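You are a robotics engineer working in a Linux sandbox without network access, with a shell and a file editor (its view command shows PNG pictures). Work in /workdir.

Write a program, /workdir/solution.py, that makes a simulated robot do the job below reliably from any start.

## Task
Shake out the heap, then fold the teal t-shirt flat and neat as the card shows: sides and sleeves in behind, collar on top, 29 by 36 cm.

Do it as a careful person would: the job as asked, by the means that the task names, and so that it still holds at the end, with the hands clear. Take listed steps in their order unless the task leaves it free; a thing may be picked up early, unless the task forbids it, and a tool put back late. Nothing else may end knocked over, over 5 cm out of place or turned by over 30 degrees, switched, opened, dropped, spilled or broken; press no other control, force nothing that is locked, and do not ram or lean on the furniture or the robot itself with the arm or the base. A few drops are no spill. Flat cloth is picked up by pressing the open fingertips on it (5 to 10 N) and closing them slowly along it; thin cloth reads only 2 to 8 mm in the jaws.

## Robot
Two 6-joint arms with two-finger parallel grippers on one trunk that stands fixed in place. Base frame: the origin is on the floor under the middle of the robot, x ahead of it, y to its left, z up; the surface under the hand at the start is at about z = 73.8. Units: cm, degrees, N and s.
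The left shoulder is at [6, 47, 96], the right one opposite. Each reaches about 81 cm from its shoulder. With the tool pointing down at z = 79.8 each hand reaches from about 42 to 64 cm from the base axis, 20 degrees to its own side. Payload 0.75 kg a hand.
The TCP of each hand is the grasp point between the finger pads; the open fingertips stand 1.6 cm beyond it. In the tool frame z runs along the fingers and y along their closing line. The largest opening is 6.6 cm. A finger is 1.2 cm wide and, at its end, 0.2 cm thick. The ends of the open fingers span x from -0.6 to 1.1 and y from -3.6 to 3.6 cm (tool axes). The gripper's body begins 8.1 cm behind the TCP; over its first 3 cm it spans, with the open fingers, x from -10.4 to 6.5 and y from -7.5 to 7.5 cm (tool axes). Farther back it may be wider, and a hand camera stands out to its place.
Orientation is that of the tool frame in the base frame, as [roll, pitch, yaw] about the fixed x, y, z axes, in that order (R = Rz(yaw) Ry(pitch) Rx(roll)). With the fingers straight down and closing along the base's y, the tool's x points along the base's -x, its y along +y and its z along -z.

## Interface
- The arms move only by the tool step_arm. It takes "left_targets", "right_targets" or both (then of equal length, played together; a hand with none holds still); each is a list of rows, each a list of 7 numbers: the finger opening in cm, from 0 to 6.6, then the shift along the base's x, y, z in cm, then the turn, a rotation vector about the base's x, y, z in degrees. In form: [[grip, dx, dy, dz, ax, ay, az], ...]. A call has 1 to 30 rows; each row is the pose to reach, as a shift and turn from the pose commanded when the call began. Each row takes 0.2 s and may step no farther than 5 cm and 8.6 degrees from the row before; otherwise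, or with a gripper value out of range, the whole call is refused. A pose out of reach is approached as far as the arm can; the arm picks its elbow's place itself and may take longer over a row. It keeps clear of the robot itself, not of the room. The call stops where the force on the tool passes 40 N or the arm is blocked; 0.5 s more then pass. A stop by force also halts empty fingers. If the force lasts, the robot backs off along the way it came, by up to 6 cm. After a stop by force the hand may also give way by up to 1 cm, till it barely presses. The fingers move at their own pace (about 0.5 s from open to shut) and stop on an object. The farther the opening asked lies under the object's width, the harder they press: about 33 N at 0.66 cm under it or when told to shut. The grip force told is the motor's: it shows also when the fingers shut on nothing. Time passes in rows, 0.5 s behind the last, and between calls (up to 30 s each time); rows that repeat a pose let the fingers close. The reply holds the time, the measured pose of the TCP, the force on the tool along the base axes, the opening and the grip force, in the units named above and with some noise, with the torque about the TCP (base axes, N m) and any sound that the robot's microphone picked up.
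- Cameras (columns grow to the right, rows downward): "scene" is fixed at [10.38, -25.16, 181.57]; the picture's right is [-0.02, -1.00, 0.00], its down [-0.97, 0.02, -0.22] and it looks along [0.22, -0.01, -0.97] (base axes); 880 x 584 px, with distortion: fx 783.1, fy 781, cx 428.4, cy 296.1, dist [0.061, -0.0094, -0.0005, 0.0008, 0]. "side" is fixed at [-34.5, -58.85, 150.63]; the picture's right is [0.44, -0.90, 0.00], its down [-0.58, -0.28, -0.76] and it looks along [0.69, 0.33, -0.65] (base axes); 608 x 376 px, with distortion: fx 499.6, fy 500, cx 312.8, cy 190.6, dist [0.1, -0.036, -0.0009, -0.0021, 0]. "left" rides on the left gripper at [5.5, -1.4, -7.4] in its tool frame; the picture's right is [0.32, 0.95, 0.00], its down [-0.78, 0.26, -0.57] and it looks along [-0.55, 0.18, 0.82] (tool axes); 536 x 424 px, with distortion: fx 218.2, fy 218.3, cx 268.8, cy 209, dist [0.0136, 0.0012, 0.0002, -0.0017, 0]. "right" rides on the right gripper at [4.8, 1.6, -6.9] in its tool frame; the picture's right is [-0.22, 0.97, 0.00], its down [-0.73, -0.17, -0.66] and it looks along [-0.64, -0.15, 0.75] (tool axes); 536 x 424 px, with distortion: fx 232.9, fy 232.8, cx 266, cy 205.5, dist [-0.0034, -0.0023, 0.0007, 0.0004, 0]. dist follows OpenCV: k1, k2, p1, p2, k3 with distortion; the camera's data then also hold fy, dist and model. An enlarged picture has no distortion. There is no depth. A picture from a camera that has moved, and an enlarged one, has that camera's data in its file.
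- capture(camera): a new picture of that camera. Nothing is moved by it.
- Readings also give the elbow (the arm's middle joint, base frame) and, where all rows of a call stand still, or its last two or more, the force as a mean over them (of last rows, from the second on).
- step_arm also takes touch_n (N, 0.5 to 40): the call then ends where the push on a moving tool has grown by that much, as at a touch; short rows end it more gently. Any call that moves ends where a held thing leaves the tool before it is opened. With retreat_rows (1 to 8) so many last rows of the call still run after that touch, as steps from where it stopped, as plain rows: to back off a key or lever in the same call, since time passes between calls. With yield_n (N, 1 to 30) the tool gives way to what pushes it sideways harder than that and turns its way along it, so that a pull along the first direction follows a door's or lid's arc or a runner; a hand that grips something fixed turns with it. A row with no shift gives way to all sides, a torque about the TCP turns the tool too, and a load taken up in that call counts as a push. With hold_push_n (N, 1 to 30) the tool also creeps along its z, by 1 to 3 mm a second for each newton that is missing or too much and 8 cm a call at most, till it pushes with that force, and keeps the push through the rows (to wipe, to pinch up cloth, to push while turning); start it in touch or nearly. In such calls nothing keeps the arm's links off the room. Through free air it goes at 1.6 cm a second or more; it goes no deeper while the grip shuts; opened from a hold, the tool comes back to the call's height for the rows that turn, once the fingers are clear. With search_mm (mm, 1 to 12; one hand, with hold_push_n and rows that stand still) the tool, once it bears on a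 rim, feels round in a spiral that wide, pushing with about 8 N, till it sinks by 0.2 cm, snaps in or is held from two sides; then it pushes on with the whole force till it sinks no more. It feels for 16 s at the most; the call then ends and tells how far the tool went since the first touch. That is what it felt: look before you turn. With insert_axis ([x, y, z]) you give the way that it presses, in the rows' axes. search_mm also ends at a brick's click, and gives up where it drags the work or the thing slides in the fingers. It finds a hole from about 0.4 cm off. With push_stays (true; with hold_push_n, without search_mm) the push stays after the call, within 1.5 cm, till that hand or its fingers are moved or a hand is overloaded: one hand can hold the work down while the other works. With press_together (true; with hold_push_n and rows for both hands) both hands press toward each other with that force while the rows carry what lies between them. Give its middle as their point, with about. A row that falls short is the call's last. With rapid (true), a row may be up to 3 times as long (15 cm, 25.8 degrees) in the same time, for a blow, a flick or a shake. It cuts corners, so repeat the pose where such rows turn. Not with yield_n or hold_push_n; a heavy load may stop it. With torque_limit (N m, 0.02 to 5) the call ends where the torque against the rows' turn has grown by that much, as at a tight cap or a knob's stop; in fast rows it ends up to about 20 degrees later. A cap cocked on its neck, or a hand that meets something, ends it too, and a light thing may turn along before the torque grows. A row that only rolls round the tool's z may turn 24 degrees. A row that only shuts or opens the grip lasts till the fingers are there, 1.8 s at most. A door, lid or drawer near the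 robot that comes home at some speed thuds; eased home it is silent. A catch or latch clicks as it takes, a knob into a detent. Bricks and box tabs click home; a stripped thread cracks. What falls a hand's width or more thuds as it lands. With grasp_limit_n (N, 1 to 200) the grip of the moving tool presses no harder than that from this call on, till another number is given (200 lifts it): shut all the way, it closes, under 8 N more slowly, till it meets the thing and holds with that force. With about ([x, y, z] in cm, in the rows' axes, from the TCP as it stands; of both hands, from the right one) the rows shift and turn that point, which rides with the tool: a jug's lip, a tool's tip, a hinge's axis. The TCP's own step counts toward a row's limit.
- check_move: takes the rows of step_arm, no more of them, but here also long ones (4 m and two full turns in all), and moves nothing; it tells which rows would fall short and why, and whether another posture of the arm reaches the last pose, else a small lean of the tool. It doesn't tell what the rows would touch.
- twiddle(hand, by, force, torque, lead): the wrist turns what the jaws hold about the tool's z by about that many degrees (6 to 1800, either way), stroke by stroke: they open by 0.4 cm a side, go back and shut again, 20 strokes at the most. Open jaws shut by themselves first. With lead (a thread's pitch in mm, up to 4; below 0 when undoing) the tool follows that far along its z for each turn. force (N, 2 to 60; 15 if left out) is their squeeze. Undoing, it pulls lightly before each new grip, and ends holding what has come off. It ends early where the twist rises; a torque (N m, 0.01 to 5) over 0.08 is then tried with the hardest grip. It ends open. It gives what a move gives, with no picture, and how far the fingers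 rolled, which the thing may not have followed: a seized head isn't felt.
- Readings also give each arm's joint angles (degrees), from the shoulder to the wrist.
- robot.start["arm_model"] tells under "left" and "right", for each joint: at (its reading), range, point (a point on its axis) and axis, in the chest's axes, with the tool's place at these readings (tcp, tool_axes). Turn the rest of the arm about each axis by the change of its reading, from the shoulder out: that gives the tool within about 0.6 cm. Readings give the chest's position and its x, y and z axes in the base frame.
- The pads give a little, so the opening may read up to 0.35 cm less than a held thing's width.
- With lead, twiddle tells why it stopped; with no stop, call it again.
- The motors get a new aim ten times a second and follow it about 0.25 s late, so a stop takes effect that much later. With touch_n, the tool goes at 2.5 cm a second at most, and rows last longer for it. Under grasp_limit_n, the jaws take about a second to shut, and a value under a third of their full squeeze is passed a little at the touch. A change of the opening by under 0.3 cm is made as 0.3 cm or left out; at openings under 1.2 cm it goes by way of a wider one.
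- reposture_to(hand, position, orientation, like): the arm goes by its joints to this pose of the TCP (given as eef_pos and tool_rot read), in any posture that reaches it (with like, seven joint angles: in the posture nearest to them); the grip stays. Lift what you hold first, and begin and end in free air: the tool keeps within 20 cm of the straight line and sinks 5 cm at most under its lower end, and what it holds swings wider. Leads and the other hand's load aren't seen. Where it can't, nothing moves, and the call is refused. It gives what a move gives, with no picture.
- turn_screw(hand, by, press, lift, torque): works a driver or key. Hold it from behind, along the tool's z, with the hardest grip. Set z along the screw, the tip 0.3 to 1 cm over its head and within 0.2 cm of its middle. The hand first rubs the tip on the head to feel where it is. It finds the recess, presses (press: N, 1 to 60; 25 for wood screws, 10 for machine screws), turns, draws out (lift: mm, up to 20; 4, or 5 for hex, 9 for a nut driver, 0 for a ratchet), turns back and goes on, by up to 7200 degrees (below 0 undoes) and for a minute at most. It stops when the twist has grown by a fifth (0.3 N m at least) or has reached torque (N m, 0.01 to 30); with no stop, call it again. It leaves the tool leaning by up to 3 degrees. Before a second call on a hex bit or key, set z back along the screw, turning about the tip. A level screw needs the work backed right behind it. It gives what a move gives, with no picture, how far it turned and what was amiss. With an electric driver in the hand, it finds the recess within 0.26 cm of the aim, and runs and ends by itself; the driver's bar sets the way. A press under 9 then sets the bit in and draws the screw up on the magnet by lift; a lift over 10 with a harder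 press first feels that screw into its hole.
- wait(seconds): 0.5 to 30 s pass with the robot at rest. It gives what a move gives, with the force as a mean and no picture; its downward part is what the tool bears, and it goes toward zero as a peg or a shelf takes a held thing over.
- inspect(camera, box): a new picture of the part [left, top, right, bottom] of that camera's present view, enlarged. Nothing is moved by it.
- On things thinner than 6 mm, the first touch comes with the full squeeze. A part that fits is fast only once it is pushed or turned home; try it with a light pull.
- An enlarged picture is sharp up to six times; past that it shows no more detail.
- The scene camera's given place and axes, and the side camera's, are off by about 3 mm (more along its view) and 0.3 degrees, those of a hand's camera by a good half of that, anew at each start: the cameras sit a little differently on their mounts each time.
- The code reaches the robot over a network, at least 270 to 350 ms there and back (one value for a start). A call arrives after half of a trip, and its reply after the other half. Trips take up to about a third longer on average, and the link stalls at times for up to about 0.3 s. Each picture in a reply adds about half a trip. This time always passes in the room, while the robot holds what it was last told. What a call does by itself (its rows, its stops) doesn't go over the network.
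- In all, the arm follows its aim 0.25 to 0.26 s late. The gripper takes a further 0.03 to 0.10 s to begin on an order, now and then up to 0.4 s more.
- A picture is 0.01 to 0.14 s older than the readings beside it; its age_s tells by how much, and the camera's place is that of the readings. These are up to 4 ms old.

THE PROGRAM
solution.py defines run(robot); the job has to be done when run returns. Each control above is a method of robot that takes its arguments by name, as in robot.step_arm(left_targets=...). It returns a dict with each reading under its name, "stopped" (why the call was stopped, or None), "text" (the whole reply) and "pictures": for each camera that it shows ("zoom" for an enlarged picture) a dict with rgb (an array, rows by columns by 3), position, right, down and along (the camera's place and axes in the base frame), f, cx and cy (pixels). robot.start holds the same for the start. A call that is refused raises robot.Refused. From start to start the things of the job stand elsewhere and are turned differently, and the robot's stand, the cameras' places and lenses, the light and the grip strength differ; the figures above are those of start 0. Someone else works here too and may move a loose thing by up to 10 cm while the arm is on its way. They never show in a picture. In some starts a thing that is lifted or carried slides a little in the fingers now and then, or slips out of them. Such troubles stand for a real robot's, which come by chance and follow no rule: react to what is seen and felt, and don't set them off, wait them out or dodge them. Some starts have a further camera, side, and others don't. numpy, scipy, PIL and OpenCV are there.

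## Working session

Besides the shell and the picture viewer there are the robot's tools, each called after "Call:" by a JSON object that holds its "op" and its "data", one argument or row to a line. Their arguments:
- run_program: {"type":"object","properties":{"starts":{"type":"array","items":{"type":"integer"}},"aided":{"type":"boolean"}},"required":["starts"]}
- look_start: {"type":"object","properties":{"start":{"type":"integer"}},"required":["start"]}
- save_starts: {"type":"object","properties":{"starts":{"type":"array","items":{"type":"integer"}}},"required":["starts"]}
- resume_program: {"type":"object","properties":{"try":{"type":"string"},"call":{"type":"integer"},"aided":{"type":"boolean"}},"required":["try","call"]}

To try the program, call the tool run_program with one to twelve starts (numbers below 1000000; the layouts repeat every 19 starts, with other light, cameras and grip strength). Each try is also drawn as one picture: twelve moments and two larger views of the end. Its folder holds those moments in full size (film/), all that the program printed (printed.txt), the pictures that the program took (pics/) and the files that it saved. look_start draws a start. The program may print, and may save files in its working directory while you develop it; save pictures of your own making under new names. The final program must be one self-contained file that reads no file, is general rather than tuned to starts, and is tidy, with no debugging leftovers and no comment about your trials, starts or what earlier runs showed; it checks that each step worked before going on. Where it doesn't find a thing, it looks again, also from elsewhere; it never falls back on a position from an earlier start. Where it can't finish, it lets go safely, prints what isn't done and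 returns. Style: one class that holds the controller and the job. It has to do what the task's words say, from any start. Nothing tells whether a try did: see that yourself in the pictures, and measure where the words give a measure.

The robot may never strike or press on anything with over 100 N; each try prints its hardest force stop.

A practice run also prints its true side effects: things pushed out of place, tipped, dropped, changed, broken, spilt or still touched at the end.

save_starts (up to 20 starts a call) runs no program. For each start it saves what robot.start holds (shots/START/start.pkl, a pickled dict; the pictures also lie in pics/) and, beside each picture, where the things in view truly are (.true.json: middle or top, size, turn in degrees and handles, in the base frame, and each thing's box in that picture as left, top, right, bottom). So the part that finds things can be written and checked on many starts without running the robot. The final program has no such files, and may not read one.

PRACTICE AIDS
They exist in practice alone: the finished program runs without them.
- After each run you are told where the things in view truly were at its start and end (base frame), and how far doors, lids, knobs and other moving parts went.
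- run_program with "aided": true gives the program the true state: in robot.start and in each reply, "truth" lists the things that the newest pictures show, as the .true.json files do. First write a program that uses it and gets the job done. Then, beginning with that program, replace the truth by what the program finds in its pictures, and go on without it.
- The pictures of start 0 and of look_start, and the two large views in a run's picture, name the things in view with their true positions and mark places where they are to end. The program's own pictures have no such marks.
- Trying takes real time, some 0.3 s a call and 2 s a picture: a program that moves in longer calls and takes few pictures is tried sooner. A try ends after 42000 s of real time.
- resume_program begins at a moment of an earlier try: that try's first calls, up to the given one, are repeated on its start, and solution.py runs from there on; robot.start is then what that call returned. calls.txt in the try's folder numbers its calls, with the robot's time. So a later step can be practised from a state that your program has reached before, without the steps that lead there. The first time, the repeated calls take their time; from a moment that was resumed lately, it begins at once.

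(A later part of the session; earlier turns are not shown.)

```bash
cd /workdir && cat src/b_motion.py
```

```text
    # ---------------------------------------------------------------- moving the arms

    def call(self, control, **arguments):
        reply = getattr(self.robot, control)(**arguments)
        if "left_eef_pos" in reply:
            self.reading = reply
        return reply

    def measured_pose(self, hand):
        return (np.array(self.reading[hand + "_eef_pos"], float),
                Rotation.from_euler("xyz", self.reading[hand + "_tool_rot"], degrees=True))

    def adopt_pose(self, hands):
        for hand in hands:
            self.aim[hand], self.turn[hand] = self.measured_pose(hand)

    def azimuth(self, hand, place):
        return heading(np.asarray(place)[:2] - self.shoulder[hand][:2])

    def facing(self, hand, place, turn):
        """The way that a hand would face if its fingers were brought upright."""
        azimuth = self.azimuth(hand, place)
        fingers = turn.apply(UP)
        tilt = np.degrees(np.arctan2(fingers[:2] @ along(azimuth), -fingers[2]))
        closing = (attitude(azimuth, tilt).inv() * turn).apply([0, 1.0, 0])
        return azimuth + np.degrees(np.arctan2(closing[0], closing[1]))

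    def posture(self, hand, place, fingers):
        """The angles at shoulder, elbow and wrist that put the TCP at a place, for each direction of the fingers."""
        wrist = place - HAND_LENGTH * fingers - self.shoulder[hand]
        out = np.maximum(norm(wrist[..., :2]), 1e-6)
        bend = np.arccos(np.minimum(norm(wrist) / (2 * UPPER_ARM), 1))
        slope = np.arctan2(out, wrist[..., 2])
        forearm, under = (at_height(wrist[..., :2] * (np.sin(angle) / out)[..., None], np.cos(angle))
                          for angle in (slope + bend, slope + bend + np.pi / 2))
        wrist_bend = np.arccos(np.clip((forearm * fingers).sum(-1), -1, 1)) * np.sign((under * fingers).sum(-1))
        return np.degrees([slope - bend, 2 * bend, wrist_bend])

    def reaches(self, hand, place, fingers):
        shoulder, elbow, wrist = self.posture(hand, place, fingers)
        return (shoulder < 79) & (elbow > 26) & (wrist > 17) & (wrist < 120)

    def rows_needed(self, hand, start, end, rapid):
        """How many rows a step between two poses takes. An outstretched arm is slow to lift."""
        longest, widest = (14, 20) if rapid else (4.5, 8)
        shift, out = end[0] - start[0], norm((end[0] - self.shoulder[hand])[:2])
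        before, after = (self.posture(hand, pose[0], pose[1].apply(UP))[0] for pose in (start, end))
        return 1 + int(max(norm(shift) / longest, np.degrees((end[1] * start[1].inv()).magnitude()) / widest,
                           abs(shift[2]) / np.interp(out, [50, 60], [14, 5]), (before - after) / np.interp(out, [54, 60, 68], [30, 10, 5])))

    def tilts(self, hand, place, toward=None):
        """The tilts of the fingers with which a place is reached."""
        tilts = np.arange(0, np.clip(43 + 4 * (place[2] - self.table - 3), 43, 134))
        way = along(self.azimuth(hand, place) if toward is None else toward)
        fingers = at_height(np.sin(np.radians(tilts))[:, None] * way, -np.cos(np.radians(tilts)))
        tilts = tilts[self.reaches(hand, place, fingers)]
        return tilts[tilts - np.arange(len(tilts)) == tilts[0]] if len(tilts) else tilts

    def track(self, hand, legs, counts):
        """One hand's rows along the legs. Where a leg names no rotation, the fingers hang as upright as they can."""
        places, facings = [self.aim[hand]], [self.facing(hand, self.aim[hand], self.turn[hand])]
        grips, fixed = [self.grip[hand]], {0: self.turn[hand]}
        for leg, count in zip(legs, counts):
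            place, turn, grip = (*leg.get(hand, (places[-1], fixed.get(len(places) - 1))), None, None)[:3]
            if isinstance(turn, Rotation):
                fixed[len(places) - 1 + count], turn = turn, self.facing(hand, place, turn)
            places += list(np.linspace(places[-1], place, count + 1)[1:])
            facings += list(np.linspace(facings[-1], facings[-1] if turn is None else turn, count + 1)[1:])
            grip = grips[-1] if grip is None else grip
            grips += list(np.linspace(grips[-1] if min(grip, grips[-1]) > 0 else grip, grip, count + 1)[1:])
        spans = []
        for row in range(len(places)):
            place = places[row]
            for _ in range(60):
                tilts = self.tilts(hand, place)
                if len(tilts):
                    break
                place = place + 0.5 * unit((self.shoulder[hand] - place) * [1, 1, place[2] > self.shoulder[hand][2]])
            spans.append(tilts[[0, -1]] if len(tilts) else (0, 0))
            if row not in fixed:
                places[row] = place
        least, most = np.transpose(spans)
        rows = np.arange(len(places))
        tilts = np.minimum((least - 6.0 * abs(rows[:, None] - rows)).max(1), most)
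        azimuths = [self.azimuth(hand, place) for place in places]
        turns = [attitude(azimuth, tilt, facing - azimuth) for azimuth, tilt, facing in zip(azimuths, tilts, facings)]
        track, first = [], 0
        for count in counts:
            last = first + count
            start, end = (fixed.get(row, turns[row]) for row in (first, last))
            direct = first in fixed and last in fixed and (end * start.inv()).magnitude() < 0.5
            extra = [(start * turns[first].inv()).as_rotvec(), (end * turns[last].inv()).as_rotvec()]
            for row in range(first + 1, last + 1):
                share = (row - first) / count
                if direct:
                    turn = Rotation.from_rotvec(share * (end * start.inv()).as_rotvec()) * start
                else:
                    turn = Rotation.from_rotvec(extra[0] + share * (extra[1] - extra[0])) * turns[row]
                track.append((places[row], turn, grips[row]))
            first = last
        return track

    def move(self, *legs, **options):
        """Moves through legs. A leg gives hands their (place, facing or rotation, grip), and may set
        the length of a row ("step") or the least number of rows ("rows")."""
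        hands = [hand for hand in HANDS if any(hand in leg for leg in legs)]
        now = {hand: (self.aim[hand], self.facing(hand, self.aim[hand], self.turn[hand])) for hand in hands}
        counts = []
        for leg in legs:
            count = leg.get("rows", 1)
            for hand in set(hands) & set(leg):
                place, turn = (*leg[hand], None)[:2]
                facing = self.facing(hand, place, turn) if isinstance(turn, Rotation) else turn
                facing = now[hand][1] if facing is None else facing
                count = max(count, norm(place - now[hand][0]) / leg.get("step", 8), abs(facing - now[hand][1]) / 14)
                now[hand] = place, facing
            counts.append(int(np.ceil(count)))
        tracks = {hand: self.track(hand, legs, counts) for hand in hands}
        options.setdefault("rapid", "hold_push_n" not in options)
        options.setdefault("grasp_limit_n", 200)
        rows, before = [], {hand: (self.aim[hand], self.turn[hand]) for hand in hands}
        for row in range(sum(counts)):
            after = {hand: tracks[hand][row] for hand in hands}
            shift = {hand: after[hand][0] - before[hand][0] for hand in hands}
            swing = {hand: (after[hand][1] * before[hand][1].inv()).as_rotvec() for hand in hands}
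            parts = max(self.rows_needed(hand, before[hand], after[hand], options["rapid"]) for hand in hands)
            for share in np.arange(1, parts + 1) / parts:
                rows.append({hand: (before[hand][0] + share * shift[hand],
                                    Rotation.from_rotvec(share * swing[hand]) * before[hand][1],
                                    after[hand][2]) for hand in hands})
            before = after
        self.play(rows, options)

    def play(self, rows, options):
        """Sends rows to the robot, and goes on behind any row that falls short."""
        while rows:
            part = rows[:30]
            targets = {hand + "_targets": [[float(np.clip(grip, 0, OPEN)), *map(float, place - self.aim[hand]),
                                            *map(float, (turn * self.turn[hand].inv()).as_rotvec(degrees=True))]
                                           for place, turn, grip in (row[hand] for row in part)] for hand in part[0]}
            reply = self.call("step_arm", **targets, **options)
            short = dict(re.findall(r"(left|right) hand out of reach, approached as far as the arm can: rows? (\d+)", reply["text"]))
            ended = re.findall(r"row (\d+)", reply["stopped"] or "") or list(short.values()) or [len(part)]
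            done = int(np.clip(max(map(int, ended)), 1, len(part)))
            for hand, pose in part[done - 1].items():
                self.aim[hand], self.turn[hand], self.grip[hand] = pose
            astray = part[0] if reply["stopped"] else short
            self.adopt_pose(astray)
            if reply["stopped"] and "left the tool" not in reply["stopped"]:
                raise Setback(reply["stopped"])
            rows = rows[done:]
            if astray and rows:
                return self.move(*({**row, "step": 14} for row in rows[min(2, len(rows) - 1):]), **options)

    def above(self, xy, height):
        return at_height(xy, self.table + height)

    def lookout(self, hand):
        """Where a hand is out of the way and its camera sees the table."""
        return self.above([48, 48 * SIDE[hand] - 4], 44), attitude(-80 * SIDE[hand], 22), OPEN

    def withdraw(self, hands=HANDS):
        inward = {hand: self.aim[hand] + 0.05 * (self.shoulder[hand] - self.aim[hand]) for hand in hands}
        return ({hand: (at_height(inward[hand], max(self.aim[hand][2], self.table + 28)),) for hand in hands},
                {**{hand: self.lookout(hand) for hand in hands}, "step": 10})

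    def pair(self, centre, way, span, height, flare=0, **leg):
        """A leg with the hands span apart across the direction way, turned to that line as they took the cloth.
        With flare, the left hand turns the cloth's edge ahead of it outward."""
        for hand in HANDS:
            place = self.above(centre + SIDE[hand] * span / 2 * along(way + 90), height)
            azimuth = self.azimuth(hand, place)
            facing = way - 90 * SIDE[hand] + self.twist[hand] + flare * (hand == "left")
            leg[hand] = place, np.clip(facing, azimuth - 125, azimuth + 125)
        return leg

    def sweep(self, origin, way, *stations, flare=0):
        """Legs for both hands through (ahead of origin, height, span, step) stations."""
        return [self.pair(origin + ahead * along(way), way, span, height, flare, step=step) for ahead, height, span, step in stations]

    def drape(self, start, way, span, length, height):
        """Legs that trail a hanging length of cloth onto the table from start on, till the hands are down at height.
        They run ahead of it, so that it is dragged a little and drawn out flat."""
        drops = np.linspace(0, length - height, 2 + int((length - height) / 6.2))
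        stations = [(drop + LEAD * (1 - np.exp(-drop / 6)), length - drop, span, 4.5) for drop in drops]
        return [self.pair(start, way, span, length + 6, step=7), {"rows": 3}, *self.sweep(start, way, *stations)]

    # ---------------------------------------------------------------- holding cloth

    def fingertips_at(self, hand, xy, facing):
        """The pose with both fingertips on the table at xy, facing as nearly that way as reach allows."""
        azimuth = self.azimuth(hand, xy)
        for toward in np.linspace(facing, azimuth, 11):
            tilts = self.tilts(hand, self.above(xy + along(azimuth), 0.3), toward)
            if len(tilts) > 8:
                break
        turn = attitude(toward, min(tilts[0] + min(tilts[0], 3), tilts[-1]) if len(tilts) else 42)
        return self.above(xy, 0) - FINGERTIP * turn.apply(UP), turn

    def seat(self, poses, openings, stop=1.2):
        """Sets open fingers down on the table, pressing lightly. On the way each hand's camera corrects its aim."""
        def hover(height, **leg):
            return {hand: (place + height * UP, turn, openings[hand]) for hand, (place, turn) in poses.items()} | leg

        far = max(norm((self.aim[hand] - poses[hand][0])[:2]) for hand in poses) > 8
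        approach = [{hand: (place + 24 * UP, self.facing(hand, place, turn), openings[hand])
                     for hand, (place, turn) in poses.items()} | {"step": 10}, hover(stop + 7, step=6)] if far else []
        self.move(*approach, hover(stop + 3, step=3))
        poses = {hand: (place + at_height(self.offset_seen(hand, place[:2]), 0), turn) for hand, (place, turn) in poses.items()}
        self.move(hover(stop + 2), hover(stop, step=1))
        for _ in range(6):
            self.adopt_pose(poses)
            before = dict(self.aim)
            self.move({hand: (at_height(place, self.aim[hand][2]), turn) for hand, (place, turn) in poses.items()},
                      {"rows": 7}, hold_push_n=5)
            self.adopt_pose(poses)
            if all(before[hand][2] - self.aim[hand][2] < (2.0 if self.reading[hand + "_force"][2] > 3.2 else 0.3) for hand in poses):
                break

    def pinch(self, spots, opening=4.0):
        """Pinches up flat cloth near its outline with one hand or both; spots gives each its (xy, facing)."""
        for attempt in range(3):
            self.seat({hand: self.fingertips_at(hand, *spot) for hand, spot in spots.items()},
                      dict.fromkeys(spots, opening + 0.7 * attempt), 1.2 if self.touches else 2.0)
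            self.touches += [(self.aim[hand] + FINGERTIP * self.turn[hand].apply(UP))[2] - 0.25 for hand in spots]
            self.table = float(np.median(self.touches))
            self.shut({hand: -0.3 * UP for hand in spots}, 6)
            empty = [hand for hand in spots if not self.holds(hand)]
            if len(empty) != 1 or attempt == 2:
                break
            xy, facing = spots[empty[0]]
            self.look_closely(empty[0], xy)
            spots = {empty[0]: (self.rim_spot(empty[0], xy), facing)}
        self.check_hold(spots)

    def take(self, spots):
        """Pinches the shirt at a spot for each hand that is named, facing away from the shoulder."""
        arms = [np.linspace(self.shoulder[hand][:2], spots.get(hand, self.aim[hand][:2]), 30) for hand in HANDS]
        if norm(arms[0][:, None] - arms[1]).min() < 14 or any(lookup(self.access[hand], spots[hand]) < -2 for hand in spots):
            raise Setback("the shirt's corners lie out of reach")
        self.pinch({hand: (xy, self.azimuth(hand, xy)) for hand, xy in spots.items()})

    def shut(self, shifts, rows, **options):
        """Closes seated fingers slowly, while each hand goes on by its shift, and lifts them a little."""
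        goals = {hand: self.aim[hand] + shift for hand, shift in shifts.items()}
        self.move({hand: (goals[hand], self.turn[hand], 1.5) for hand in goals} | {"rows": rows},
                  {hand: (goals[hand] - 0.1 * UP, self.turn[hand], 0) for hand in goals},
                  {hand: (goals[hand] + 0.3 * UP, self.turn[hand]) for hand in goals} | {"rows": 4}, rapid=False, **options)
        self.adopt_pose(goals)
        self.move({hand: (self.aim[hand] + 5 * UP, self.turn[hand]) for hand in goals} | {"step": 1.7})
        for gentle in (12, 17, 7):
            slack = [hand for hand in goals if self.holds(hand) and self.reading[hand + "_grip_force"] < 18]
            for limit in (gentle, 200) if slack else ():
                self.move({hand: (self.aim[hand], self.turn[hand]) for hand in slack}, grasp_limit_n=limit)

    def holds(self, hand):
        return self.grip[hand] == 0 and self.reading[hand + "_gripper_width"] > 0.06

    def check_hold(self, hands=HANDS):
        for hand in hands:
            if not self.holds(hand):
                raise Setback(f"the {hand} hand has no cloth in it")

    def note_hold(self):
        """Notes how the hands are turned to the line between them, and tells its centre, way and span."""
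        line = (self.aim["left"] - self.aim["right"])[:2]
        way = wrap(heading(line) - 90)
        for hand in HANDS:
            self.twist[hand] = self.facing(hand, self.aim[hand], self.turn[hand]) - way + 90 * SIDE[hand]
        return self.aim["right"][:2] + line / 2, way, norm(line)

    def tension(self):
        line = unit(self.aim["left"] - self.aim["right"])
        return (np.array(self.reading["right_force"]) - self.reading["left_force"]) @ line / 2

    def let_go(self, out=2.0, hands=HANDS, rise=3.0):
        """Opens the hands, slips them off the cloth outward and takes them to their lookouts."""
        line = unit((self.aim["left"] - self.aim["right"]) * [1, 1, 0])
        self.move({hand: (self.aim[hand] + 0.3 * SIDE[hand] * line, self.turn[hand], 3.5) for hand in hands} | {"rows": 3},
                  {hand: (self.aim[hand] + out * SIDE[hand] * line + rise * UP,) for hand in hands} | {"step": 2},
                  *self.withdraw(hands))

    def put_down(self):
        """Brings whatever is held back to the middle of the table, and the hands to their lookouts."""
        for hand in sorted(HANDS, key=self.holds):
            if self.holds(hand) and not self.holds(OTHER[hand]):
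                self.move({hand: (at_height(self.aim[hand], max(self.aim[hand][2], self.table + 50)),)},
                          {hand: (self.above(MIDDLE, 70), self.azimuth(hand, MIDDLE))}, {hand: (self.above(MIDDLE, 9),), "step": 6})
            if self.grip[hand] < OPEN or norm(self.aim[hand] - self.lookout(hand)[0]) > 3:
                self.let_go(0, [hand])
```

```bash
cd /workdir && cat src/c_vision.py
```

```text
    # ---------------------------------------------------------------- seeing

    def picture(self, name, box=None):
        """A new picture, or an enlarged part of it, with how much like the shirt each of its pixels is."""
        reply = self.call("inspect", camera=name, box=box) if box else self.call("capture", camera=name)
        camera = dict(reply["pictures"]["zoom" if box else name], name=name)
        for key in ("position", "right", "down", "along"):
            camera[key] = np.asarray(camera[key], float)
        red, blue = tints(camera["rgb"])
        if name not in self.grey:
            pixels, inside = project(camera, self.above(GRID[120:320:4, 200:360:4], 0))
            self.grey[name] = [float(np.percentile(sample(tint, pixels[inside]), 60)) for tint in (red, blue)]
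        camera["red"], camera["blue"] = red - self.grey[name][0], blue - self.grey[name][1]
        threshold = np.interp(camera["rgb"][..., 1], [170, 230], [0.24, 0.13])
        camera["teal"] = np.clip(-1.9 - 2.4 * camera["red"] / threshold, 0, 1) * (abs(camera["blue"]) < 0.25) * (red < -0.05)
        return camera

    def view(self, camera, points, skew=None):
        """Pixels of points in a picture, and whether it shows them unhidden by the robot."""
        name = camera["name"]
        if name in HANDS:
            tcp, turn = self.measured_pose(name)
            skew = self.camera_skew[name] if skew is None else skew
            points = tcp + (points - tcp) @ Rotation.from_rotvec(skew, degrees=True).as_matrix()
        pixels, seen = project(camera, points)
        rays = points - camera["position"]
        rays /= norm(rays)[..., None]
        if name in HANDS:
            eye, rays = turn.inv().apply(camera["position"] - tcp), rays @ turn.as_matrix()
            gap = self.reading[name + "_gripper_width"] / 2
            for plane, end in ((2.2, -2.5), (1.2, 2.1), (-0.9, 2.1), (-2.2, -2.5)):
                hit = eye + rays * (plane - eye[0]) / np.minimum(rays[..., :1], -1e-3)
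                aside, ahead = abs(hit[..., 1]) - gap, hit[..., 2]
                seen &= ~((ahead < end) & (aside > -0.4) & (aside < 2 - 0.6 * ahead)) & (ahead > -7)
        else:
            for hand in HANDS:
                tcp, turn = self.measured_pose(hand)
                elbow, wrist = np.array(self.reading[hand + "_elbow"]), tcp - HAND_LENGTH * turn.apply(UP)
                links = [(self.shoulder[hand], elbow, 7), (elbow, wrist, 5.5), (wrist, tcp, 5),
                         (tcp + turn.apply([-5, 0, -10]), tcp + turn.apply([1, 0, -10]), 8.5)]
                for start, end, radius in links:
                    for ball in np.linspace(start, end, 2 + int(norm(end - start) / 6)) - camera["position"]:
                        seen &= ball @ ball - (rays @ ball) ** 2 > radius ** 2
        return pixels, seen

    def align(self, camera, shirt, known):
        """Finds by how much a hand's camera is turned, from the outline that the scene camera knows."""
        near = known & (cv2.dilate(shirt.astype(np.uint8), disc(10)) > 0) & (self.on_table > 1)
        points, wanted = self.above(GRID[::4, ::4][near[::4, ::4]], 0.8), shirt[::4, ::4][near[::4, ::4]]
        skew = self.camera_skew[camera["name"]]
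        for blur in (12, 4, 1.5):
            teal = cv2.GaussianBlur(camera["teal"], (0, 0), blur)
            seen = self.view(camera, points, skew)[1]

            def misfit(trial):
                return np.append(sample(teal, self.view(camera, points[seen], trial)[0]) - wanted[seen], 0.3 * trial)

            skew = optimize.least_squares(lambda trial: misfit(trial - 100), skew + 100, diff_step=1e-3, max_nfev=12).x - 100
        self.camera_skew[camera["name"]] = skew

    def survey(self, names=("scene", *HANDS), height=0.6):
        """Maps the shirt with the scene camera, and with the hands' cameras where that one sees nothing."""
        points = self.above(GRID, height)
        shirt, known = np.zeros(MAP_SHAPE, bool), np.zeros(MAP_SHAPE, bool)
        self.colours, steepest = np.zeros((*MAP_SHAPE, 3), np.uint8), np.zeros(MAP_SHAPE)
        for name in names:
            camera = self.picture(name)
            if name in HANDS and shirt.sum() > 600 * MAP_SCALE ** 2:
                self.align(camera, shirt, steepest > 1)
            pixels, seen = self.view(camera, points, None if "scene" in names else np.zeros(3))
            rays = camera["position"] - points
            steep = seen * (rays[..., 2] / norm(rays) + (name == "scene")) * (GRID[..., 0] > PLATE_FRONT + 3)
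            better = steep > np.maximum(steepest, 0.45)
            shirt[better] = sample(camera["teal"], pixels[better]) > 0.5
            self.colours[better] = cv2.remap(camera["rgb"], pixels.astype(np.float32), None, cv2.INTER_LINEAR)[better]
            steepest[better], known = steep[better], known | better
        whole = cv2.morphologyEx((shirt & (self.off_card > -1)).astype(np.uint8), cv2.MORPH_CLOSE, disc(1.0))
        hidden = ~known & (cv2.dilate(whole, disc(6)) > 0)
        self.shirt, self.known = largest(ndimage.binary_fill_holes(largest(whole) | hidden) & known), known
        green = np.median(self.colours[shirt, 1]) if shirt.any() else 255
        self.lettering = self.shirt & (self.colours[..., 0] > 1.1 * green)

    def look_closely(self, hand, xy):
        """Maps the shirt round xy with an empty hand's own camera."""
        azimuth = self.azimuth(hand, xy)
        self.move({hand: (at_height(self.aim[hand], max(self.aim[hand][2], self.table + 12)), None, OPEN), "step": 4},
                  {hand: (self.above(xy - 13 * along(azimuth), 15), azimuth)}, {"rows": 2})
        self.survey([hand])

    def offset_seen(self, hand, xy):
        """How far off its mapped place the outline round xy lies, as the hand above it sees it."""
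        camera = self.picture(hand)
        near = xy + np.mgrid[-8:8.1:0.4, -8:8.1:0.4].reshape(2, -1).T
        pixels, seen = self.view(camera, self.above(near, 0.5), np.zeros(3))
        seen &= (lookup(self.known, near) > 0.9) & (lookup(self.on_table, near) > 0)
        weights = np.exp(-norm(near[seen] - xy) ** 2 / 32)
        shifts = np.mgrid[-4:4.1:0.2, -4:4.1:0.2].reshape(2, -1).T
        misfit = abs(lookup(self.shirt, near[seen] - shifts[:, None]) - sample(camera["teal"], pixels[seen])) @ weights
        return shifts[np.argmin(misfit + 2.5 * norm(shifts) ** 2)]

    def corner(self, cost):
        """The place on the outline that is the sharpest for its cost."""
        bare = self.known & ~self.shirt
        rim = self.shirt & ndimage.binary_dilation(bare)
        if not rim.any():
            raise Setback("the shirt's outline was not found")
        filled = 1 - cv2.filter2D(bare.astype(np.float32), -1, disc(6) / disc(6).sum())[rim]
        return GRID[rim][np.argmin(filled + cost(GRID[rim]))]

    def inside(self, tip, depth=2.8):
        """Where to pinch the shirt at a place on its outline."""
        return tip + depth * unit(GRID[self.shirt & (norm(GRID - tip) < 5)].mean(0) - tip)

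    def rim_spot(self, hand, xy, depth=2.8):
        """Where a hand can pinch the corner near xy."""
        tip = self.corner(lambda places: 0.04 * norm(places - xy) + shortfall(lookup(self.access[hand], places), 0, 0.05))
        return self.inside(tip, depth)

    def find_tip(self, hand):
        """The shirt's nearest point, if it is in plain view."""
        points = GRID[self.shirt & (self.access[hand] > 0)]
        tip = points[np.argmin(points[:, 0])] if len(points) else None
        return tip if len(points) and self.known[norm(GRID - tip) < 3].all() else None

    def is_hem(self, left, right):
        """Whether the shirt lies as a flat oblong behind these two corners."""
        width = norm(left - right)
        local = np.mgrid[-6:14, -30:31].reshape(2, -1).T
        margin = np.minimum(local[:, 0], width / 2 - abs(local[:, 1]))
        cloth = lookup(self.shirt, (left + right) / 2 + local @ frame(heading(left - right) - 90))
        return (-8.5 < width - HEM_WIDTH < 2.5 and cloth[margin > 2.5].mean() > 0.985
                and cloth[(margin < -2.5) & (local[:, 0] < 10)].mean() < 0.05)

    def shows_print(self):
        return self.lettering.sum() > 25 * MAP_SCALE ** 2

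    def find_print(self, way):
        """The middle of the print's top edge and the direction from collar to hem, which is roughly way."""
        points = GRID[self.lettering & largest(cv2.dilate(self.lettering.astype(np.uint8), disc(1.0)))]
        if len(points) < 30 * MAP_SCALE ** 2:
            return None

        def crispness(trial):
            profile = np.histogram((points - points.mean(0)) @ along(trial), np.arange(-12, 12, 0.02))[0]
            return np.sum(ndimage.gaussian_filter1d(profile.astype(float), 12, order=1) ** 2)

        way = max(way + np.arange(-30, 30, 0.5), key=crispness)
        down, across = frame(way) @ points.T
        top = np.percentile(down, 3)
        ends = np.percentile(across[down < top + 4], [1, 99])
        return [top, ends.mean()] @ frame(way), way

    def reach_of_cloth(self, start, way):
        """How far the shirt goes on from start in the direction way."""
        steps = np.arange(0, 60, 0.1)
        return float(steps[np.argmax(lookup(self.shirt, start + steps[:, None] * along(way)) < 0.5)])

    def relief(self):
        """How far the folded shirt's top stands up over its usual level, from its weave as two cameras see it."""
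        def enlarged(name):
            camera = self.picture(name)
            pixels = self.view(camera, self.above(GRID[self.shirt], 2))[0]
            box = np.clip([pixels.min(0) - 12, pixels.max(0) + 12], 0, camera["rgb"].shape[1::-1])
            return self.picture(name, [int(limit) for limit in box.flat])

        centre = GRID[self.shirt].mean(0)
        grid = centre + np.moveaxis(np.mgrid[-21:21:0.1, -23:23:0.1], 0, -1)
        cloth, levels = lookup(self.shirt, grid) > 0.5, np.arange(-0.5, 7, 0.1)
        fixed, facing = enlarged("scene"), self.azimuth("left", centre)
        for back, height, tilt in ((26, 44, 17), (16, 40, 8), (22, 34, 18)):
            self.move({"left": (self.above(centre - back * along(facing), height), attitude(facing, tilt))}, {"rows": 2})
            camera = turned_to_match(enlarged("left"), fixed, self.above(grid, 2.5), cloth)
            likeness = np.array([cv2.GaussianBlur(weave(fixed, self.above(grid, level)) * weave(camera, self.above(grid, level)), (0, 0), 6)
                                 for level in levels])
            heights = levels[likeness.argmax(0)]
            sure = cloth & (likeness.max(0) > 0.3) & (ndimage.morphological_gradient(heights, 3) < 0.35)
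            labels = ndimage.label(sure)[0]
            sure &= np.bincount(labels.flat)[labels] > 700
            if sure.sum() > 0.6 * cloth.sum():
                return np.percentile(heights[sure], 99.7) - np.median(heights[sure])
        return None

    def find_edge(self, cameras, start, ways):
        """Finds an edge that passes near start, as (x, y, way), with the bluish table top to its right."""
        offsets, lengths = np.arange(-18, 18, 0.5), np.arange(3, 60, 1.0)
        right = along(ways - 90)[:, None, None]
        line = start + offsets[:, None, None] * right + lengths[:, None] * along(ways)[:, None, None]
        for camera in cameras:
            cool = cv2.GaussianBlur(camera["blue"] - camera["red"] / 2, (0, 0), 1)
            cloth = cv2.dilate(camera["teal"], np.ones((7, 7)))
            (inner, seen), (outer, also) = (self.view(camera, self.above(line + aside * right, 0)) for aside in (1, -1))
            seen &= also & (sample(cloth, inner) + sample(cloth, outer) < 0.2) & (sample(cool, inner) > -0.06)
            score = (np.clip(sample(cool, inner) - sample(cool, outer), -0.05, 0.05) * seen).sum(2) / 0.05
            score = ndimage.uniform_filter1d(score, 3, axis=1)
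            if score.max() > 8:
                turn, shift = np.unravel_index(score.argmax(), score.shape)
                return np.append(start + offsets[shift] * along(ways[turn] - 90), ways[turn])
        raise Setback("an edge of the table was not found")

    def find_card(self, cameras):
        """Finds the card as (far end of its foot, heading of its foot), in scene pictures with the arm in several places."""
        cream = np.max([card_likeness(camera) for camera in cameras], 0)
        back, rise = (a.ravel() for a in np.meshgrid(np.arange(-3.5, CARD_WIDTH, 2.0), np.arange(-0.17, 1, 0.08)))
        sign = np.where((back > 0) & (rise > 0), 1, -1)

        def score(trials):
            foot, way = trials[:, None, :2], trials[:, None, 2]
            xy = foot - back[:, None] * along(way) + (rise * CARD_DEPTH)[:, None] * along(way - 90)
            pixels, seen = project(cameras[0], self.above(xy, rise * CARD_HEIGHT))
            return (sample(cream, pixels) * sign * seen).sum(1)

        best = np.array([48.0, -40.0, 45.0])
        for steps, reach in (((2.5, 2.5, 5), 9), ((0.6, 0.6, 1.2), 5)):
            trials = best + (np.indices([2 * reach + 1] * 3).reshape(3, -1).T - reach) * steps
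            scores = score(trials)
            best = trials[scores.argmax()]
        if scores.max() < 15:
            raise Setback("the card was not found")
        return best

    def map_table(self):
        """Maps how far each place is inside the table's edge, off the card, and within each hand's access."""
        self.on_table = np.min([(GRID - edge[:2]) @ along(edge[2] - 90) for edge in self.edges], 0)
        foot, axes = self.card[:2], np.array([-along(self.card[2]), along(self.card[2] - 90)])
        outside = abs((GRID - foot) @ axes.T - [CARD_WIDTH / 2, 7]) - [CARD_WIDTH / 2, 7]
        self.off_card = norm(np.maximum(outside, 0)) + np.minimum(outside.max(-1), 0)

        def off_board(xy, height):
            local, slope = at_height((xy - foot) @ axes.T, height), np.array([0, CARD_DEPTH, CARD_HEIGHT])
            nearest = np.clip(local @ slope / (slope @ slope), 0, 1)[..., None] * slope
            nearest[..., 0] = np.clip(local[..., 0], 0, CARD_WIDTH)
            return norm(local - nearest)

        self.access = {}
        for hand in HANDS:
            offset = GRID - self.shoulder[hand][:2]
            out = np.maximum(norm(offset), 1)
            tilt = np.radians(np.clip((out - 52) * 2.1, 0, 42))
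            margins = [TABLE_REACH - out, out - 28, self.on_table - 2, GRID[..., 0] - np.maximum(26, 6 + 0.37 * abs(offset[..., 1]))]
            for up_hand, up_arm, radius in ((0, 0, 4), (12, 0, 9), (21, 0, 5), (21, 7, 3)):
                xy = GRID - offset * ((up_hand * np.sin(tilt) + up_arm) / out)[..., None]
                margins.append(off_board(xy, up_hand * np.cos(tilt) + 0.45 * up_arm) - radius)
            self.access[hand] = np.min(margins, 0)

    def find_room(self):
        """Finds the table's edges and the card. Each time it is called, the hands look from another place."""
        shift = next(self.viewpoints)
        place, turn, grip = self.lookout("left")
        self.move(self.withdraw()[0], {"left": (place - [abs(shift), shift, 0], turn, grip),
                                       "right": (self.above([12 + shift, -18], 40), 80.0), "step": 10})
        cameras = [self.picture("scene"), self.picture("left")]
        left = self.find_edge(cameras, np.array([PLATE_FRONT, 0]), np.arange(25, 66, 1.0))
        far = self.find_edge(cameras, left[:2] + TABLE_WIDTH * along(left[2]), left[2:] - 90)
        self.edges = left, far, left + [*TABLE_WIDTH * along(left[2] - 90), 180]
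        self.move(self.withdraw()[1])
        self.card = self.find_card([cameras[0], self.picture("scene")])
        self.map_table()

    def best_place(self, usual, cost):
        """The place and direction near the usual (x, y, way) that suit a lay best. The cost is given a
        function that turns (ahead, left) offsets into places, for all candidates at once."""
        changes = np.mgrid[-12:13, -14:15, -20:21:2].reshape(3, -1).T
        centre, way = usual[:2] + changes[:, :2] * 1.0, usual[2] + changes[:, 2] * 1.0
        costs = cost(lambda ahead, left: centre + ahead * along(way) + left * along(way + 90))
        best = np.argmin(costs + changes ** 2 @ [0.03, 0.03, 0.01])
        return centre[best], way[best]
```

```bash
cd /workdir && cat src/d_unfold.py
```

```text
    # ---------------------------------------------------------------- shaking out

    def find_shirt(self, height=0.6):
        for _ in range(3):
            self.survey(height=height)
            if self.shirt.sum() > 100 * MAP_SCALE ** 2:
                return
        raise Setback("the shirt was not found")

    def take_heap(self):
        """Takes the shirt by its thickest part, and tells with which hand."""
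        self.find_shirt()
        depth = ndimage.distance_transform_edt(self.shirt) / MAP_SCALE
        worth = {hand: np.minimum(depth, 2 * self.access[hand]) for hand in HANDS}
        hand = max(HANDS, key=lambda hand: worth[hand].max() - SIDE[hand])
        xy = GRID[np.unravel_index(worth[hand].argmax(), MAP_SHAPE)]
        self.seat({hand: self.fingertips_at(hand, xy, self.azimuth(hand, xy))}, {hand: 5.0}, 5.0)
        self.shut({hand: -0.3 * UP}, 6)
        self.check_hold([hand])
        return hand

    def dangle(self, hand):
        """Shakes the shirt from one hand, high up, and tells how far down it hangs."""
        other = OTHER[hand]
        free = GRID[(self.on_table > 6.5) & (self.access[other] > 4) & (GRID[..., 0] > 34)
                    & (norm(GRID - self.shoulder[other][:2]) < TABLE_REACH - 8.5)]
        xy = free[norm(free - self.shoulder[hand][:2]).argmin()]
        top = self.above(xy, 86)
        while not len(self.tilts(hand, top)):
            top = top - UP
        facing, toward = self.azimuth(hand, xy), self.azimuth(other, xy)
        watch = self.above(self.shoulder[other][:2] + 27 * along(toward), 38), attitude(toward, 55), OPEN
        self.move({hand: (at_height(self.aim[hand], max(self.aim[hand][2], self.table + 14)),), "step": 5})
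        self.check_hold([hand])
        self.move({other: (self.aim[other] + UP, None, OPEN), "rows": 2},
                  {other: (at_height(self.aim[other], self.table + 45),)}, {other: watch, "step": 10},
                  {hand: (self.above(xy, 45), facing)}, {hand: (top,), "step": 10},
                  *[{hand: (top - dip * UP,), "step": 13} for dip in (12, 0, 12, 0)], {"rows": 3})
        self.check_hold([hand])
        camera = self.picture(other)
        aside, drop = np.meshgrid(np.arange(-20, 20, 0.5), np.arange(20, 100, 0.5))
        pixels, seen = project(camera, at_height(xy + aside[..., None] * along(toward + 90), top[2] - drop))
        cloth = largest(seen & (sample(camera["teal"], pixels) > 0.5))
        if not cloth.any():
            raise Setback("no shirt hangs from the hand")
        return float(drop[cloth].max())

    def take_lowest(self, hand, length):
        """Trails the dangling shirt's lowest tip onto the table and pinches it with the other hand."""
        other, start = OTHER[hand], self.aim[hand][:2]
        height = min(length + 3, self.aim[hand][2] - self.table)
        self.move({hand: (self.above(start, height),)},
                  {hand: (self.above(start + [29, 0], max(min(length, height) - 28, 10)),), other: self.lookout(other), "step": 6})
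        self.check_hold([hand])
        self.survey(["scene"])
        if self.find_tip(other) is None:
            self.look_closely(other, start)
        tip = self.find_tip(other)
        if tip is None or norm(tip - self.aim[hand][:2]) < 16:
            raise Setback("the shirt's tip was not found")
        self.pinch({other: (self.inside(tip), 0.0)})

    def hold_far_ends(self, hand):
        """Passes the shirt from hand to hand by its lowest tip, till the hands hold two far ends of it.
        Tells a span at which it is not yet taut."""
        for _ in range(4):
            length = self.dangle(hand)
            self.take_lowest(hand, length)
            hand = OTHER[hand]
            if length > SHIRT_LENGTH + 2:
                break
        return 0.84 * (min(length, 78) - 2)

    def hang_out(self, span, height):
        """Lifts the shirt between both hands, draws it taut from that span on and shakes it. Tells the taut span."""
        self.note_hold()
        self.move({hand: (at_height(self.aim[hand], max(self.aim[hand][2], self.table + 18)),) for hand in HANDS} | {"step": 4.5})
        self.check_hold()
        centre = np.array([54.0, -4.0])
        self.move(self.pair(centre, 0, min(0.93 * span, 52), height - 8), self.pair(centre, 0, span, height, step=4))
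        while span < 78 and self.tension() < 3.5:
            self.check_hold()
            span *= 1.085
            self.move(self.pair(centre, 0, span, height, step=4))
        self.move(*[self.pair(centre, 0, span, height + rise, step=11) for rise in (4, -6, 4, -6, 2)])
        self.check_hold()
        return span

    def spread(self, span, length):
        """Lays the shirt down from two held points, flat at its lower end, and maps it. The left hand lets go
        only if its camera is needed. Tells the direction of the lay and where the held points are."""
        def cost(place):
            return (sum(shortfall(lookup(self.access[hand], place(0, SIDE[hand] * 23)), 3) for hand in HANDS)
                    + sum(shortfall(lookup(self.off_card, place(ahead, -25)), 5, 0.6) for ahead in (8, 16, 24)))

        edge, way = self.best_place((35, -6, 0), cost)
        span = self.hang_out(span, length + 6)
        ends = {}
        for hand, share in (("left", 0.5), ("right", -0.44)):
            free = GRID[self.access[hand] > 5]
            ends[hand] = free[norm(free - edge - [37, share * span] @ frame(way)).argmin()]
        self.move(*self.drape(edge - 6 * along(way), way, span, length, length - 33),
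                  *({hand: (self.above(ends[hand] + ahead * along(way), height),) for hand in HANDS} | {"step": 3}
                    for ahead, height in ((2, 9), (0, 2.8))))
        self.check_hold()
        self.survey(["scene"])
        if lookup(self.known, edge + np.mgrid[-4:18, -20:28].reshape(2, -1).T @ frame(way)).mean() < 0.98:
            self.let_go(1.0, ["left"])
            self.survey(["scene", "left"])
        return way, ends

    def hold_hem(self, span, length=SLEEVES_TO_HEM):
        """Spreads the held shirt and moves one hand to a free tip, again and again, till both corners of the hem can be taken."""
        kept = None
        for _ in range(7):
            way, ends = self.spread(span, length)
            low = min(end @ along(way) for end in ends.values()) - 9
            left, right, tip = (self.corner(lambda places: pull * places @ along(way + aside) + shortfall(-places @ along(way), -low, 0.02))
                                for pull, aside in ((0.025, -40), (0.025, 40), (0.01, 0)))
            if self.is_hem(left, right):
                self.let_go(1.0)
                return self.take({"left": self.inside(left), "right": self.inside(right)})
            hand, other = sorted(HANDS, key=lambda hand: norm(ends[hand] - tip))
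            spots, length = {hand: self.rim_spot(hand, tip)}, SLEEVES_TO_HEM
            tangled = other == kept or tip @ along(way) > low + 4.5
            if not tangled and not self.holds(other):
                spots[other] = self.rim_spot(other, ends[other], 1.5)
            self.let_go(1.0, HANDS if tangled else [hand])
            self.take(spots)
            span, kept = (self.hold_far_ends(hand), None) if tangled else (0.8 * SLEEVE_SPAN, other)
        raise Setback("the hem's corners did not come free")

    def change_hands(self):
        """Turns the shirt round: puts the held points down where both hands reach them, and takes each with the other hand."""
        centre, way, span = self.note_hold()
        self.move({hand: (at_height(self.aim[hand], max(self.aim[hand][2], self.table + 18)),) for hand in HANDS} | {"step": 4.5},
                  *(self.pair(np.array(xy), way, span, height, step=step) for *xy, way, span, height, step in (
                      (52, -6, 10, 42, 60, 8), (45, -19, 65, 40, 62, 8), (44, -22, 78, 38, 42, 8), (43, -22, 82, 36, 21, 6),
                      (42, -6, 90, 29, 7, 4), (41.5, -1, 92, 26, 2.8, 2))))
        self.check_hold()
        spots = {OTHER[hand]: self.aim[hand][:2] for hand in HANDS}
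        self.let_go(0.5)
        self.find_shirt()
        self.take({hand: self.rim_spot(hand, xy + [0, 2], 1.2) for hand, xy in spots.items()})

    def find_fold_line(self, way):
        """If the shirt lies open and front up: where each hand takes it for the fold across, as (xy, facing)."""
        found = self.find_print(way)
        if not found or abs(found[1] - way) > 12:
            return None
        way = (way + found[1]) / 2
        middle = found[0] + PRINT_TO_CREASE * along(way)
        sides = {hand: self.reach_of_cloth(middle, way + 90 * SIDE[hand]) for hand in HANDS}
        if not -4.5 < sum(sides.values()) - HEM_WIDTH < 8 or abs(sides["left"] - sides["right"]) > 6:
            return None
        return {hand: (middle + SIDE[hand] * np.array([-0.5, min(sides[hand], 25) - 2.0]) @ frame(way), way - 90 * SIDE[hand]) for hand in HANDS}

    def lay_open(self):
        """Lays the shirt down from its hem till it lies open, front up and collar near. Tells where to take it next."""
        def cost(place):
            return (sum(shortfall(lookup(self.access[hand], place(35, SIDE[hand] * 22)), 3.5, 2)
                        + shortfall(lookup(self.access[hand], place(47, SIDE[hand] * 23)), -3, 0.5) for hand in HANDS)
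                    + shortfall(lookup(self.on_table, place(26, 24)), 3) + shortfall(lookup(self.on_table, place(4, 16)), 0, 0.3)
                    + sum(shortfall(lookup(self.off_card, place(*spot)), 3) for spot in ((8, -23), (16, -30), (24, -30)))
                    + sum(shortfall(place(-2, aside)[..., 0], 23, 3) for aside in (-10, 10)))

        collar, way = self.best_place((26, -10, 8), cost)
        chest = collar + np.mgrid[18:28, -6:7].reshape(2, -1).T @ frame(way)
        for _ in range(5):
            span = self.hang_out(HEM_WIDTH - 7.5, SHIRT_LENGTH + 3)
            if span > HEM_WIDTH + 10:
                self.hold_hem(0.9 * span)
                continue
            self.move(*self.drape(collar - 3.5 * along(way), way, span, SHIRT_LENGTH, 27.5), *self.sweep(collar, way, (49, 22, span, 4)))
            self.check_hold()
            self.survey(["scene"])
            if self.shows_print() or lookup(self.known, chest).mean() < 0.9:
                self.move(*self.sweep(collar, way, (50, 13, span - 2, 4)))
                self.let_go()
                self.find_shirt()
                spots, front_up = self.find_fold_line(way), self.shows_print()
                if spots:
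                    return spots
                tips = {hand: self.corner(lambda places: 0.03 * places @ along(way - 55 * SIDE[hand])) for hand in HANDS}
                self.take({hand: self.rim_spot(hand, tips[hand]) for hand in HANDS})
                self.hold_hem(self.note_hold()[2], SLEEVES_TO_HEM + 4)
                if front_up:
                    continue
            else:
                self.move(self.pair(collar + 22 * along(way), way, span, 58))
            self.change_hands()
        raise Setback("the shirt did not come to lie open")
```

```bash
cd /workdir && cat src/e_fold.py src/z_tail.py; cat build.py; cat dev/s_full.py
```

```text
    # ---------------------------------------------------------------- folding

    def look_at_front(self, way, height=0.6):
        self.find_shirt(height)
        found = self.find_print(way)
        if not found:
            raise Setback("the print is not on top")
        return found

    def fold_across(self, spots):
        """Takes the open shirt by its sides and lays it down with the hem's half behind. Tells the direction from collar to crease."""
        self.pinch(spots, 3.5)
        centre, way, rest = self.note_hold()
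        rest = max(rest, HEM_WIDTH - 7)
        span = rest + 4.5
        self.move(*self.sweep(centre, way, (-2, 14, rest + 1, 4), (-8, 46, span, 6), (-8, 40, span, 8), (-8, 47, span, 8)))
        self.check_hold()

        def cost(place):
            shoulder = place(-32.5, WIDTH / 2)
            return (sum(shortfall(lookup(self.access[hand], place(0, SIDE[hand] * 22)), 1, 2) for hand in HANDS)
                    + shortfall(lookup(self.on_table, shoulder), 6, 2) + shortfall(shoulder[..., 0], 29, 2)
                    + shortfall(-norm(shoulder - self.shoulder["right"][:2]), -60)
                    + sum(shortfall(lookup(self.off_card, place(*spot)), 3, 1.5) for spot in ((-41, -24), (-33, -26), (-24, -30), (-16, -30))))

        crease, way = self.best_place((62, 0, 24), cost)
        self.move(*self.drape(crease - 45 * along(way), way, span, LENGTH + 1.5, 4.5),
                  *self.sweep(crease, way, (-2, 3.5, span - 1, 2), (0, 2.6, rest + 1, 1.5)))
        self.check_hold()
        self.let_go()
        return way

    def scoop(self, way):
        """Takes all layers along the line of the left fold: at the shoulder, where they lie open, and at the crease."""
        origin, way = self.look_at_front(way)
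        middle, ahead = origin + HELD_LINE * along(way + 90), along(way)
        to_shoulder, to_crease = (self.reach_of_cloth(middle, way + turn) for turn in (180, 0))
        if not 30.5 < to_shoulder + to_crease < 37:
            raise Setback("the fold across is not where it should be")
        outer_tip = self.above(middle - (to_shoulder + 0.9) * ahead, 0)
        for roll in range(0, 40, 3):
            turn = Rotation.from_rotvec(at_height(roll * ahead, 0), degrees=True) * attitude(way, 10, -90)
            if self.reaches("right", outer_tip + at_height([6, 2] @ frame(way), 2), turn.apply(UP)):
                break
        self.seat({"left": self.fingertips_at("left", middle + (to_crease - 1.7) * ahead, way - 90),
                   "right": (outer_tip - turn.apply([0, -OPEN / 2 - 0.2, FINGERTIP]), turn)}, {"left": 4.5, "right": OPEN})
        self.shut({"left": -0.4 * UP, "right": at_height(np.clip(to_crease - 13, 3, 5) * ahead, -0.7)}, 8, hold_push_n=4)

    def lay_sides(self, edge, way, span, fronts):
        """Trails the far side onto the table, then turns the front back over it; the held side slips in under it.
        fronts says how much cloth each hand is to keep on top. Tells by how much more it is, as far as that is seen."""
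        def leg(station, step, flare):
            return {hand: self.sweep(edge, way, (*station(fronts[hand]), step), flare=flare)[0][hand] for hand in HANDS} | {"step": step}

        self.move(*self.sweep(edge, way, *[(-9, height, span, 7) for height in (55, 51, 57)], flare=FLARE), {"rows": 2},
                  *self.sweep(edge, way, (-9, 51, span, 4), (3, 45.5, span, 4), (16, 37, span, 4), flare=FLARE),
                  leg(lambda front: (50 - front, front + 3, span), 3, FLARE))
        self.move(leg(lambda front: (48.5 - 1.5 * front, 14, span), 3.5, FLARE / 2),
                  leg(lambda front: (49.4 - 2 * front, 3, span - 1), 2.5, 0))
        self.check_hold()
        self.survey(["scene"], 1.5)
        excess, steps = {}, np.arange(FRONT - 8, FRONT + 10, 0.1)
        for hand in HANDS:
            line = (0.85 * self.aim[hand] + 0.15 * self.aim[OTHER[hand]])[:2] + steps[:, None] * along(way)
            bare = lookup(self.known & ~self.shirt, line) > 0.5
            if bare.any():
                excess[hand] = steps[bare.argmax()] - FRONT
        return {hand: excess.get(hand, excess.get(OTHER[hand], 0.0)) for hand in HANDS}

    def fold_sides(self):
        """Folds both sides in behind, again if the width comes out wrong. Tells the direction from collar to crease."""
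        centre, way, rest = self.note_hold()
        span = rest + 2.5
        self.move(*self.sweep(centre, way, (0, 12, rest + 1, 3), (0, 35, span, 6), flare=FLARE))
        self.check_hold()

        def cost(place):
            return (sum(shortfall(lookup(self.access[hand], place(ahead, SIDE[hand] * 14)), margin)
                        for hand in HANDS for ahead, margin in ((0, 5), (25, 0)))
                    + shortfall(lookup(self.off_card, place(10, -22)), 6))

        edge, way = self.best_place((35, -9, -4), cost)
        fronts = {"left": FRONT + 2.4, "right": FRONT + 0.3}
        for attempt in range(3):
            excess = self.lay_sides(edge, way, span, fronts)
            if attempt == 2 or max(map(abs, excess.values())) < 2.0:
                break
            fronts = {hand: np.clip(fronts[hand] - excess[hand], FRONT - 5, FRONT + 4) for hand in HANDS}
            self.move(*self.sweep(edge, way, (8, 25, span, 6)))
        self.let_go(6.0, rise=1.0)
        return way + 90

    def measure(self, way):
        """The folded shirt's width and length, how far its collar is off the middle, and how far anything sticks out."""
        origin, way = self.look_at_front(way, 1.3)
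        points = GRID[self.shirt] - origin + COLLAR_TO_PRINT * along(way)
        way = min(way + np.arange(-12, 12, 0.5), key=lambda trial: np.ptp(points @ frame(trial).T, axis=0).prod())
        down, across = frame(way) @ points.T
        sticking_out = 0
        for outward, aside, collar in ((down, across, 0), (-down, across, 0.8), (across, down, 0), (-across, down, 0)):
            strips = np.round(aside - aside.min()).astype(int)
            edge = ndimage.maximum(outward, strips, np.unique(strips))
            sticking_out = max(sticking_out, np.max(edge) - collar - np.percentile(edge, 70))
        return np.ptp(across), np.ptp(down), (across.max() + across.min()) / 2, sticking_out

    def faults(self, way):
        """What is amiss with the folded shirt, by the measures on the card."""
        width, length, off_middle, sticking_out = self.measure(way)
        standing_up = self.relief()
        self.move({"left": self.lookout("left")})
        if standing_up is None:
            print("The shirt's flatness could not be measured.")
        checks = ((abs(width - WIDTH) > TOLERANCE - 0.3, f"it is {width:.1f} cm wide"),
                  (abs(length - LENGTH) > TOLERANCE - 0.3, f"it is {length:.1f} cm long"),
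                  (abs(off_middle) > 2.0, f"its collar is {abs(off_middle):.1f} cm off the middle"),
                  (sticking_out > STICKS_OUT, f"a part sticks out by {sticking_out:.1f} cm"),
                  ((standing_up or 0) > STANDS_UP, "a part stands up"))
        return [fault for amiss, fault in checks if amiss]

    def work(self):
        """Shakes out and folds the shirt, and begins anew as long as a step fails or the result misses the card's measures."""
        while True:
            try:
                if self.access is None:
                    self.find_room()
                self.put_down()
                self.hold_hem(self.hold_far_ends(self.take_heap()))
                self.scoop(self.fold_across(self.lay_open()))
                faults = self.faults(self.fold_sides())
                if not faults:
                    print("The shirt is folded as the card shows.")
                    return
                trouble = "the shirt is folded, but " + " and ".join(faults)
            except (Setback, self.robot.Refused) as setback:
                trouble = f"the shirt is not folded: {setback}"
            if self.reading["clock"] > LAST_START:
                break
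            print(f"Beginning anew, as {trouble}.")
        for _ in range(3):
            with contextlib.suppress(Setback, self.robot.Refused):
                self.put_down()
        print(f"Not done: {trouble}.")


def run(robot):
    ShirtFolder(robot).work()
"""build.py final | build.py dev [SCRIPT [RUN CALL]]"""
import sys, glob, re, os
core=''.join(open(f).read() for f in sorted(glob.glob('/workdir/src/?_*.py')))
open('/workdir/dev/core.py','w').write(core)
if sys.argv[1]=='dev':
    script=sys.argv[2] if len(sys.argv)>2 else 's.work()'
    if os.path.exists(script): script=open(script).read()
    st=None
    if len(sys.argv)>3:
        L=[eval(l[6:]) for l in open('/workdir/runs/%s/log.txt'%sys.argv[3]) if l.startswith('STATE')]
        n=int(sys.argv[4]); st=([l for l in L if l['n']<=n] or L[:1])[-1]; st['n']=n
    core+=open('/workdir/src/devwrap.py').read()+'\n\nRESUME = %r\nSCRIPT = %r\n'%(st,script)
if sys.argv[1]!='core': open('/workdir/solution.py','w').write(core)
s.find_room()
while True:
    try:
        s.put_down(); s.hold_hem(s.hold_far_ends(s.take_heap())); s.scoop(s.fold_across(s.lay_open())); f = s.faults(s.fold_sides())
        print("END", f, round(s.truth["top_z"] - s.table, 1), round(s.reading["clock"]))
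        break
    except Setback as e:
        import traceback
        print("SET", round(s.reading["clock"]), str(e)[:70], [f.name for f in traceback.extract_tb(e.__traceback__) if f.name not in ("f", "move", "play", "check_hold")][1:])
        s.survey(["scene"])
        if s.reading["clock"] > 150:
            s.put_down()
            break
```

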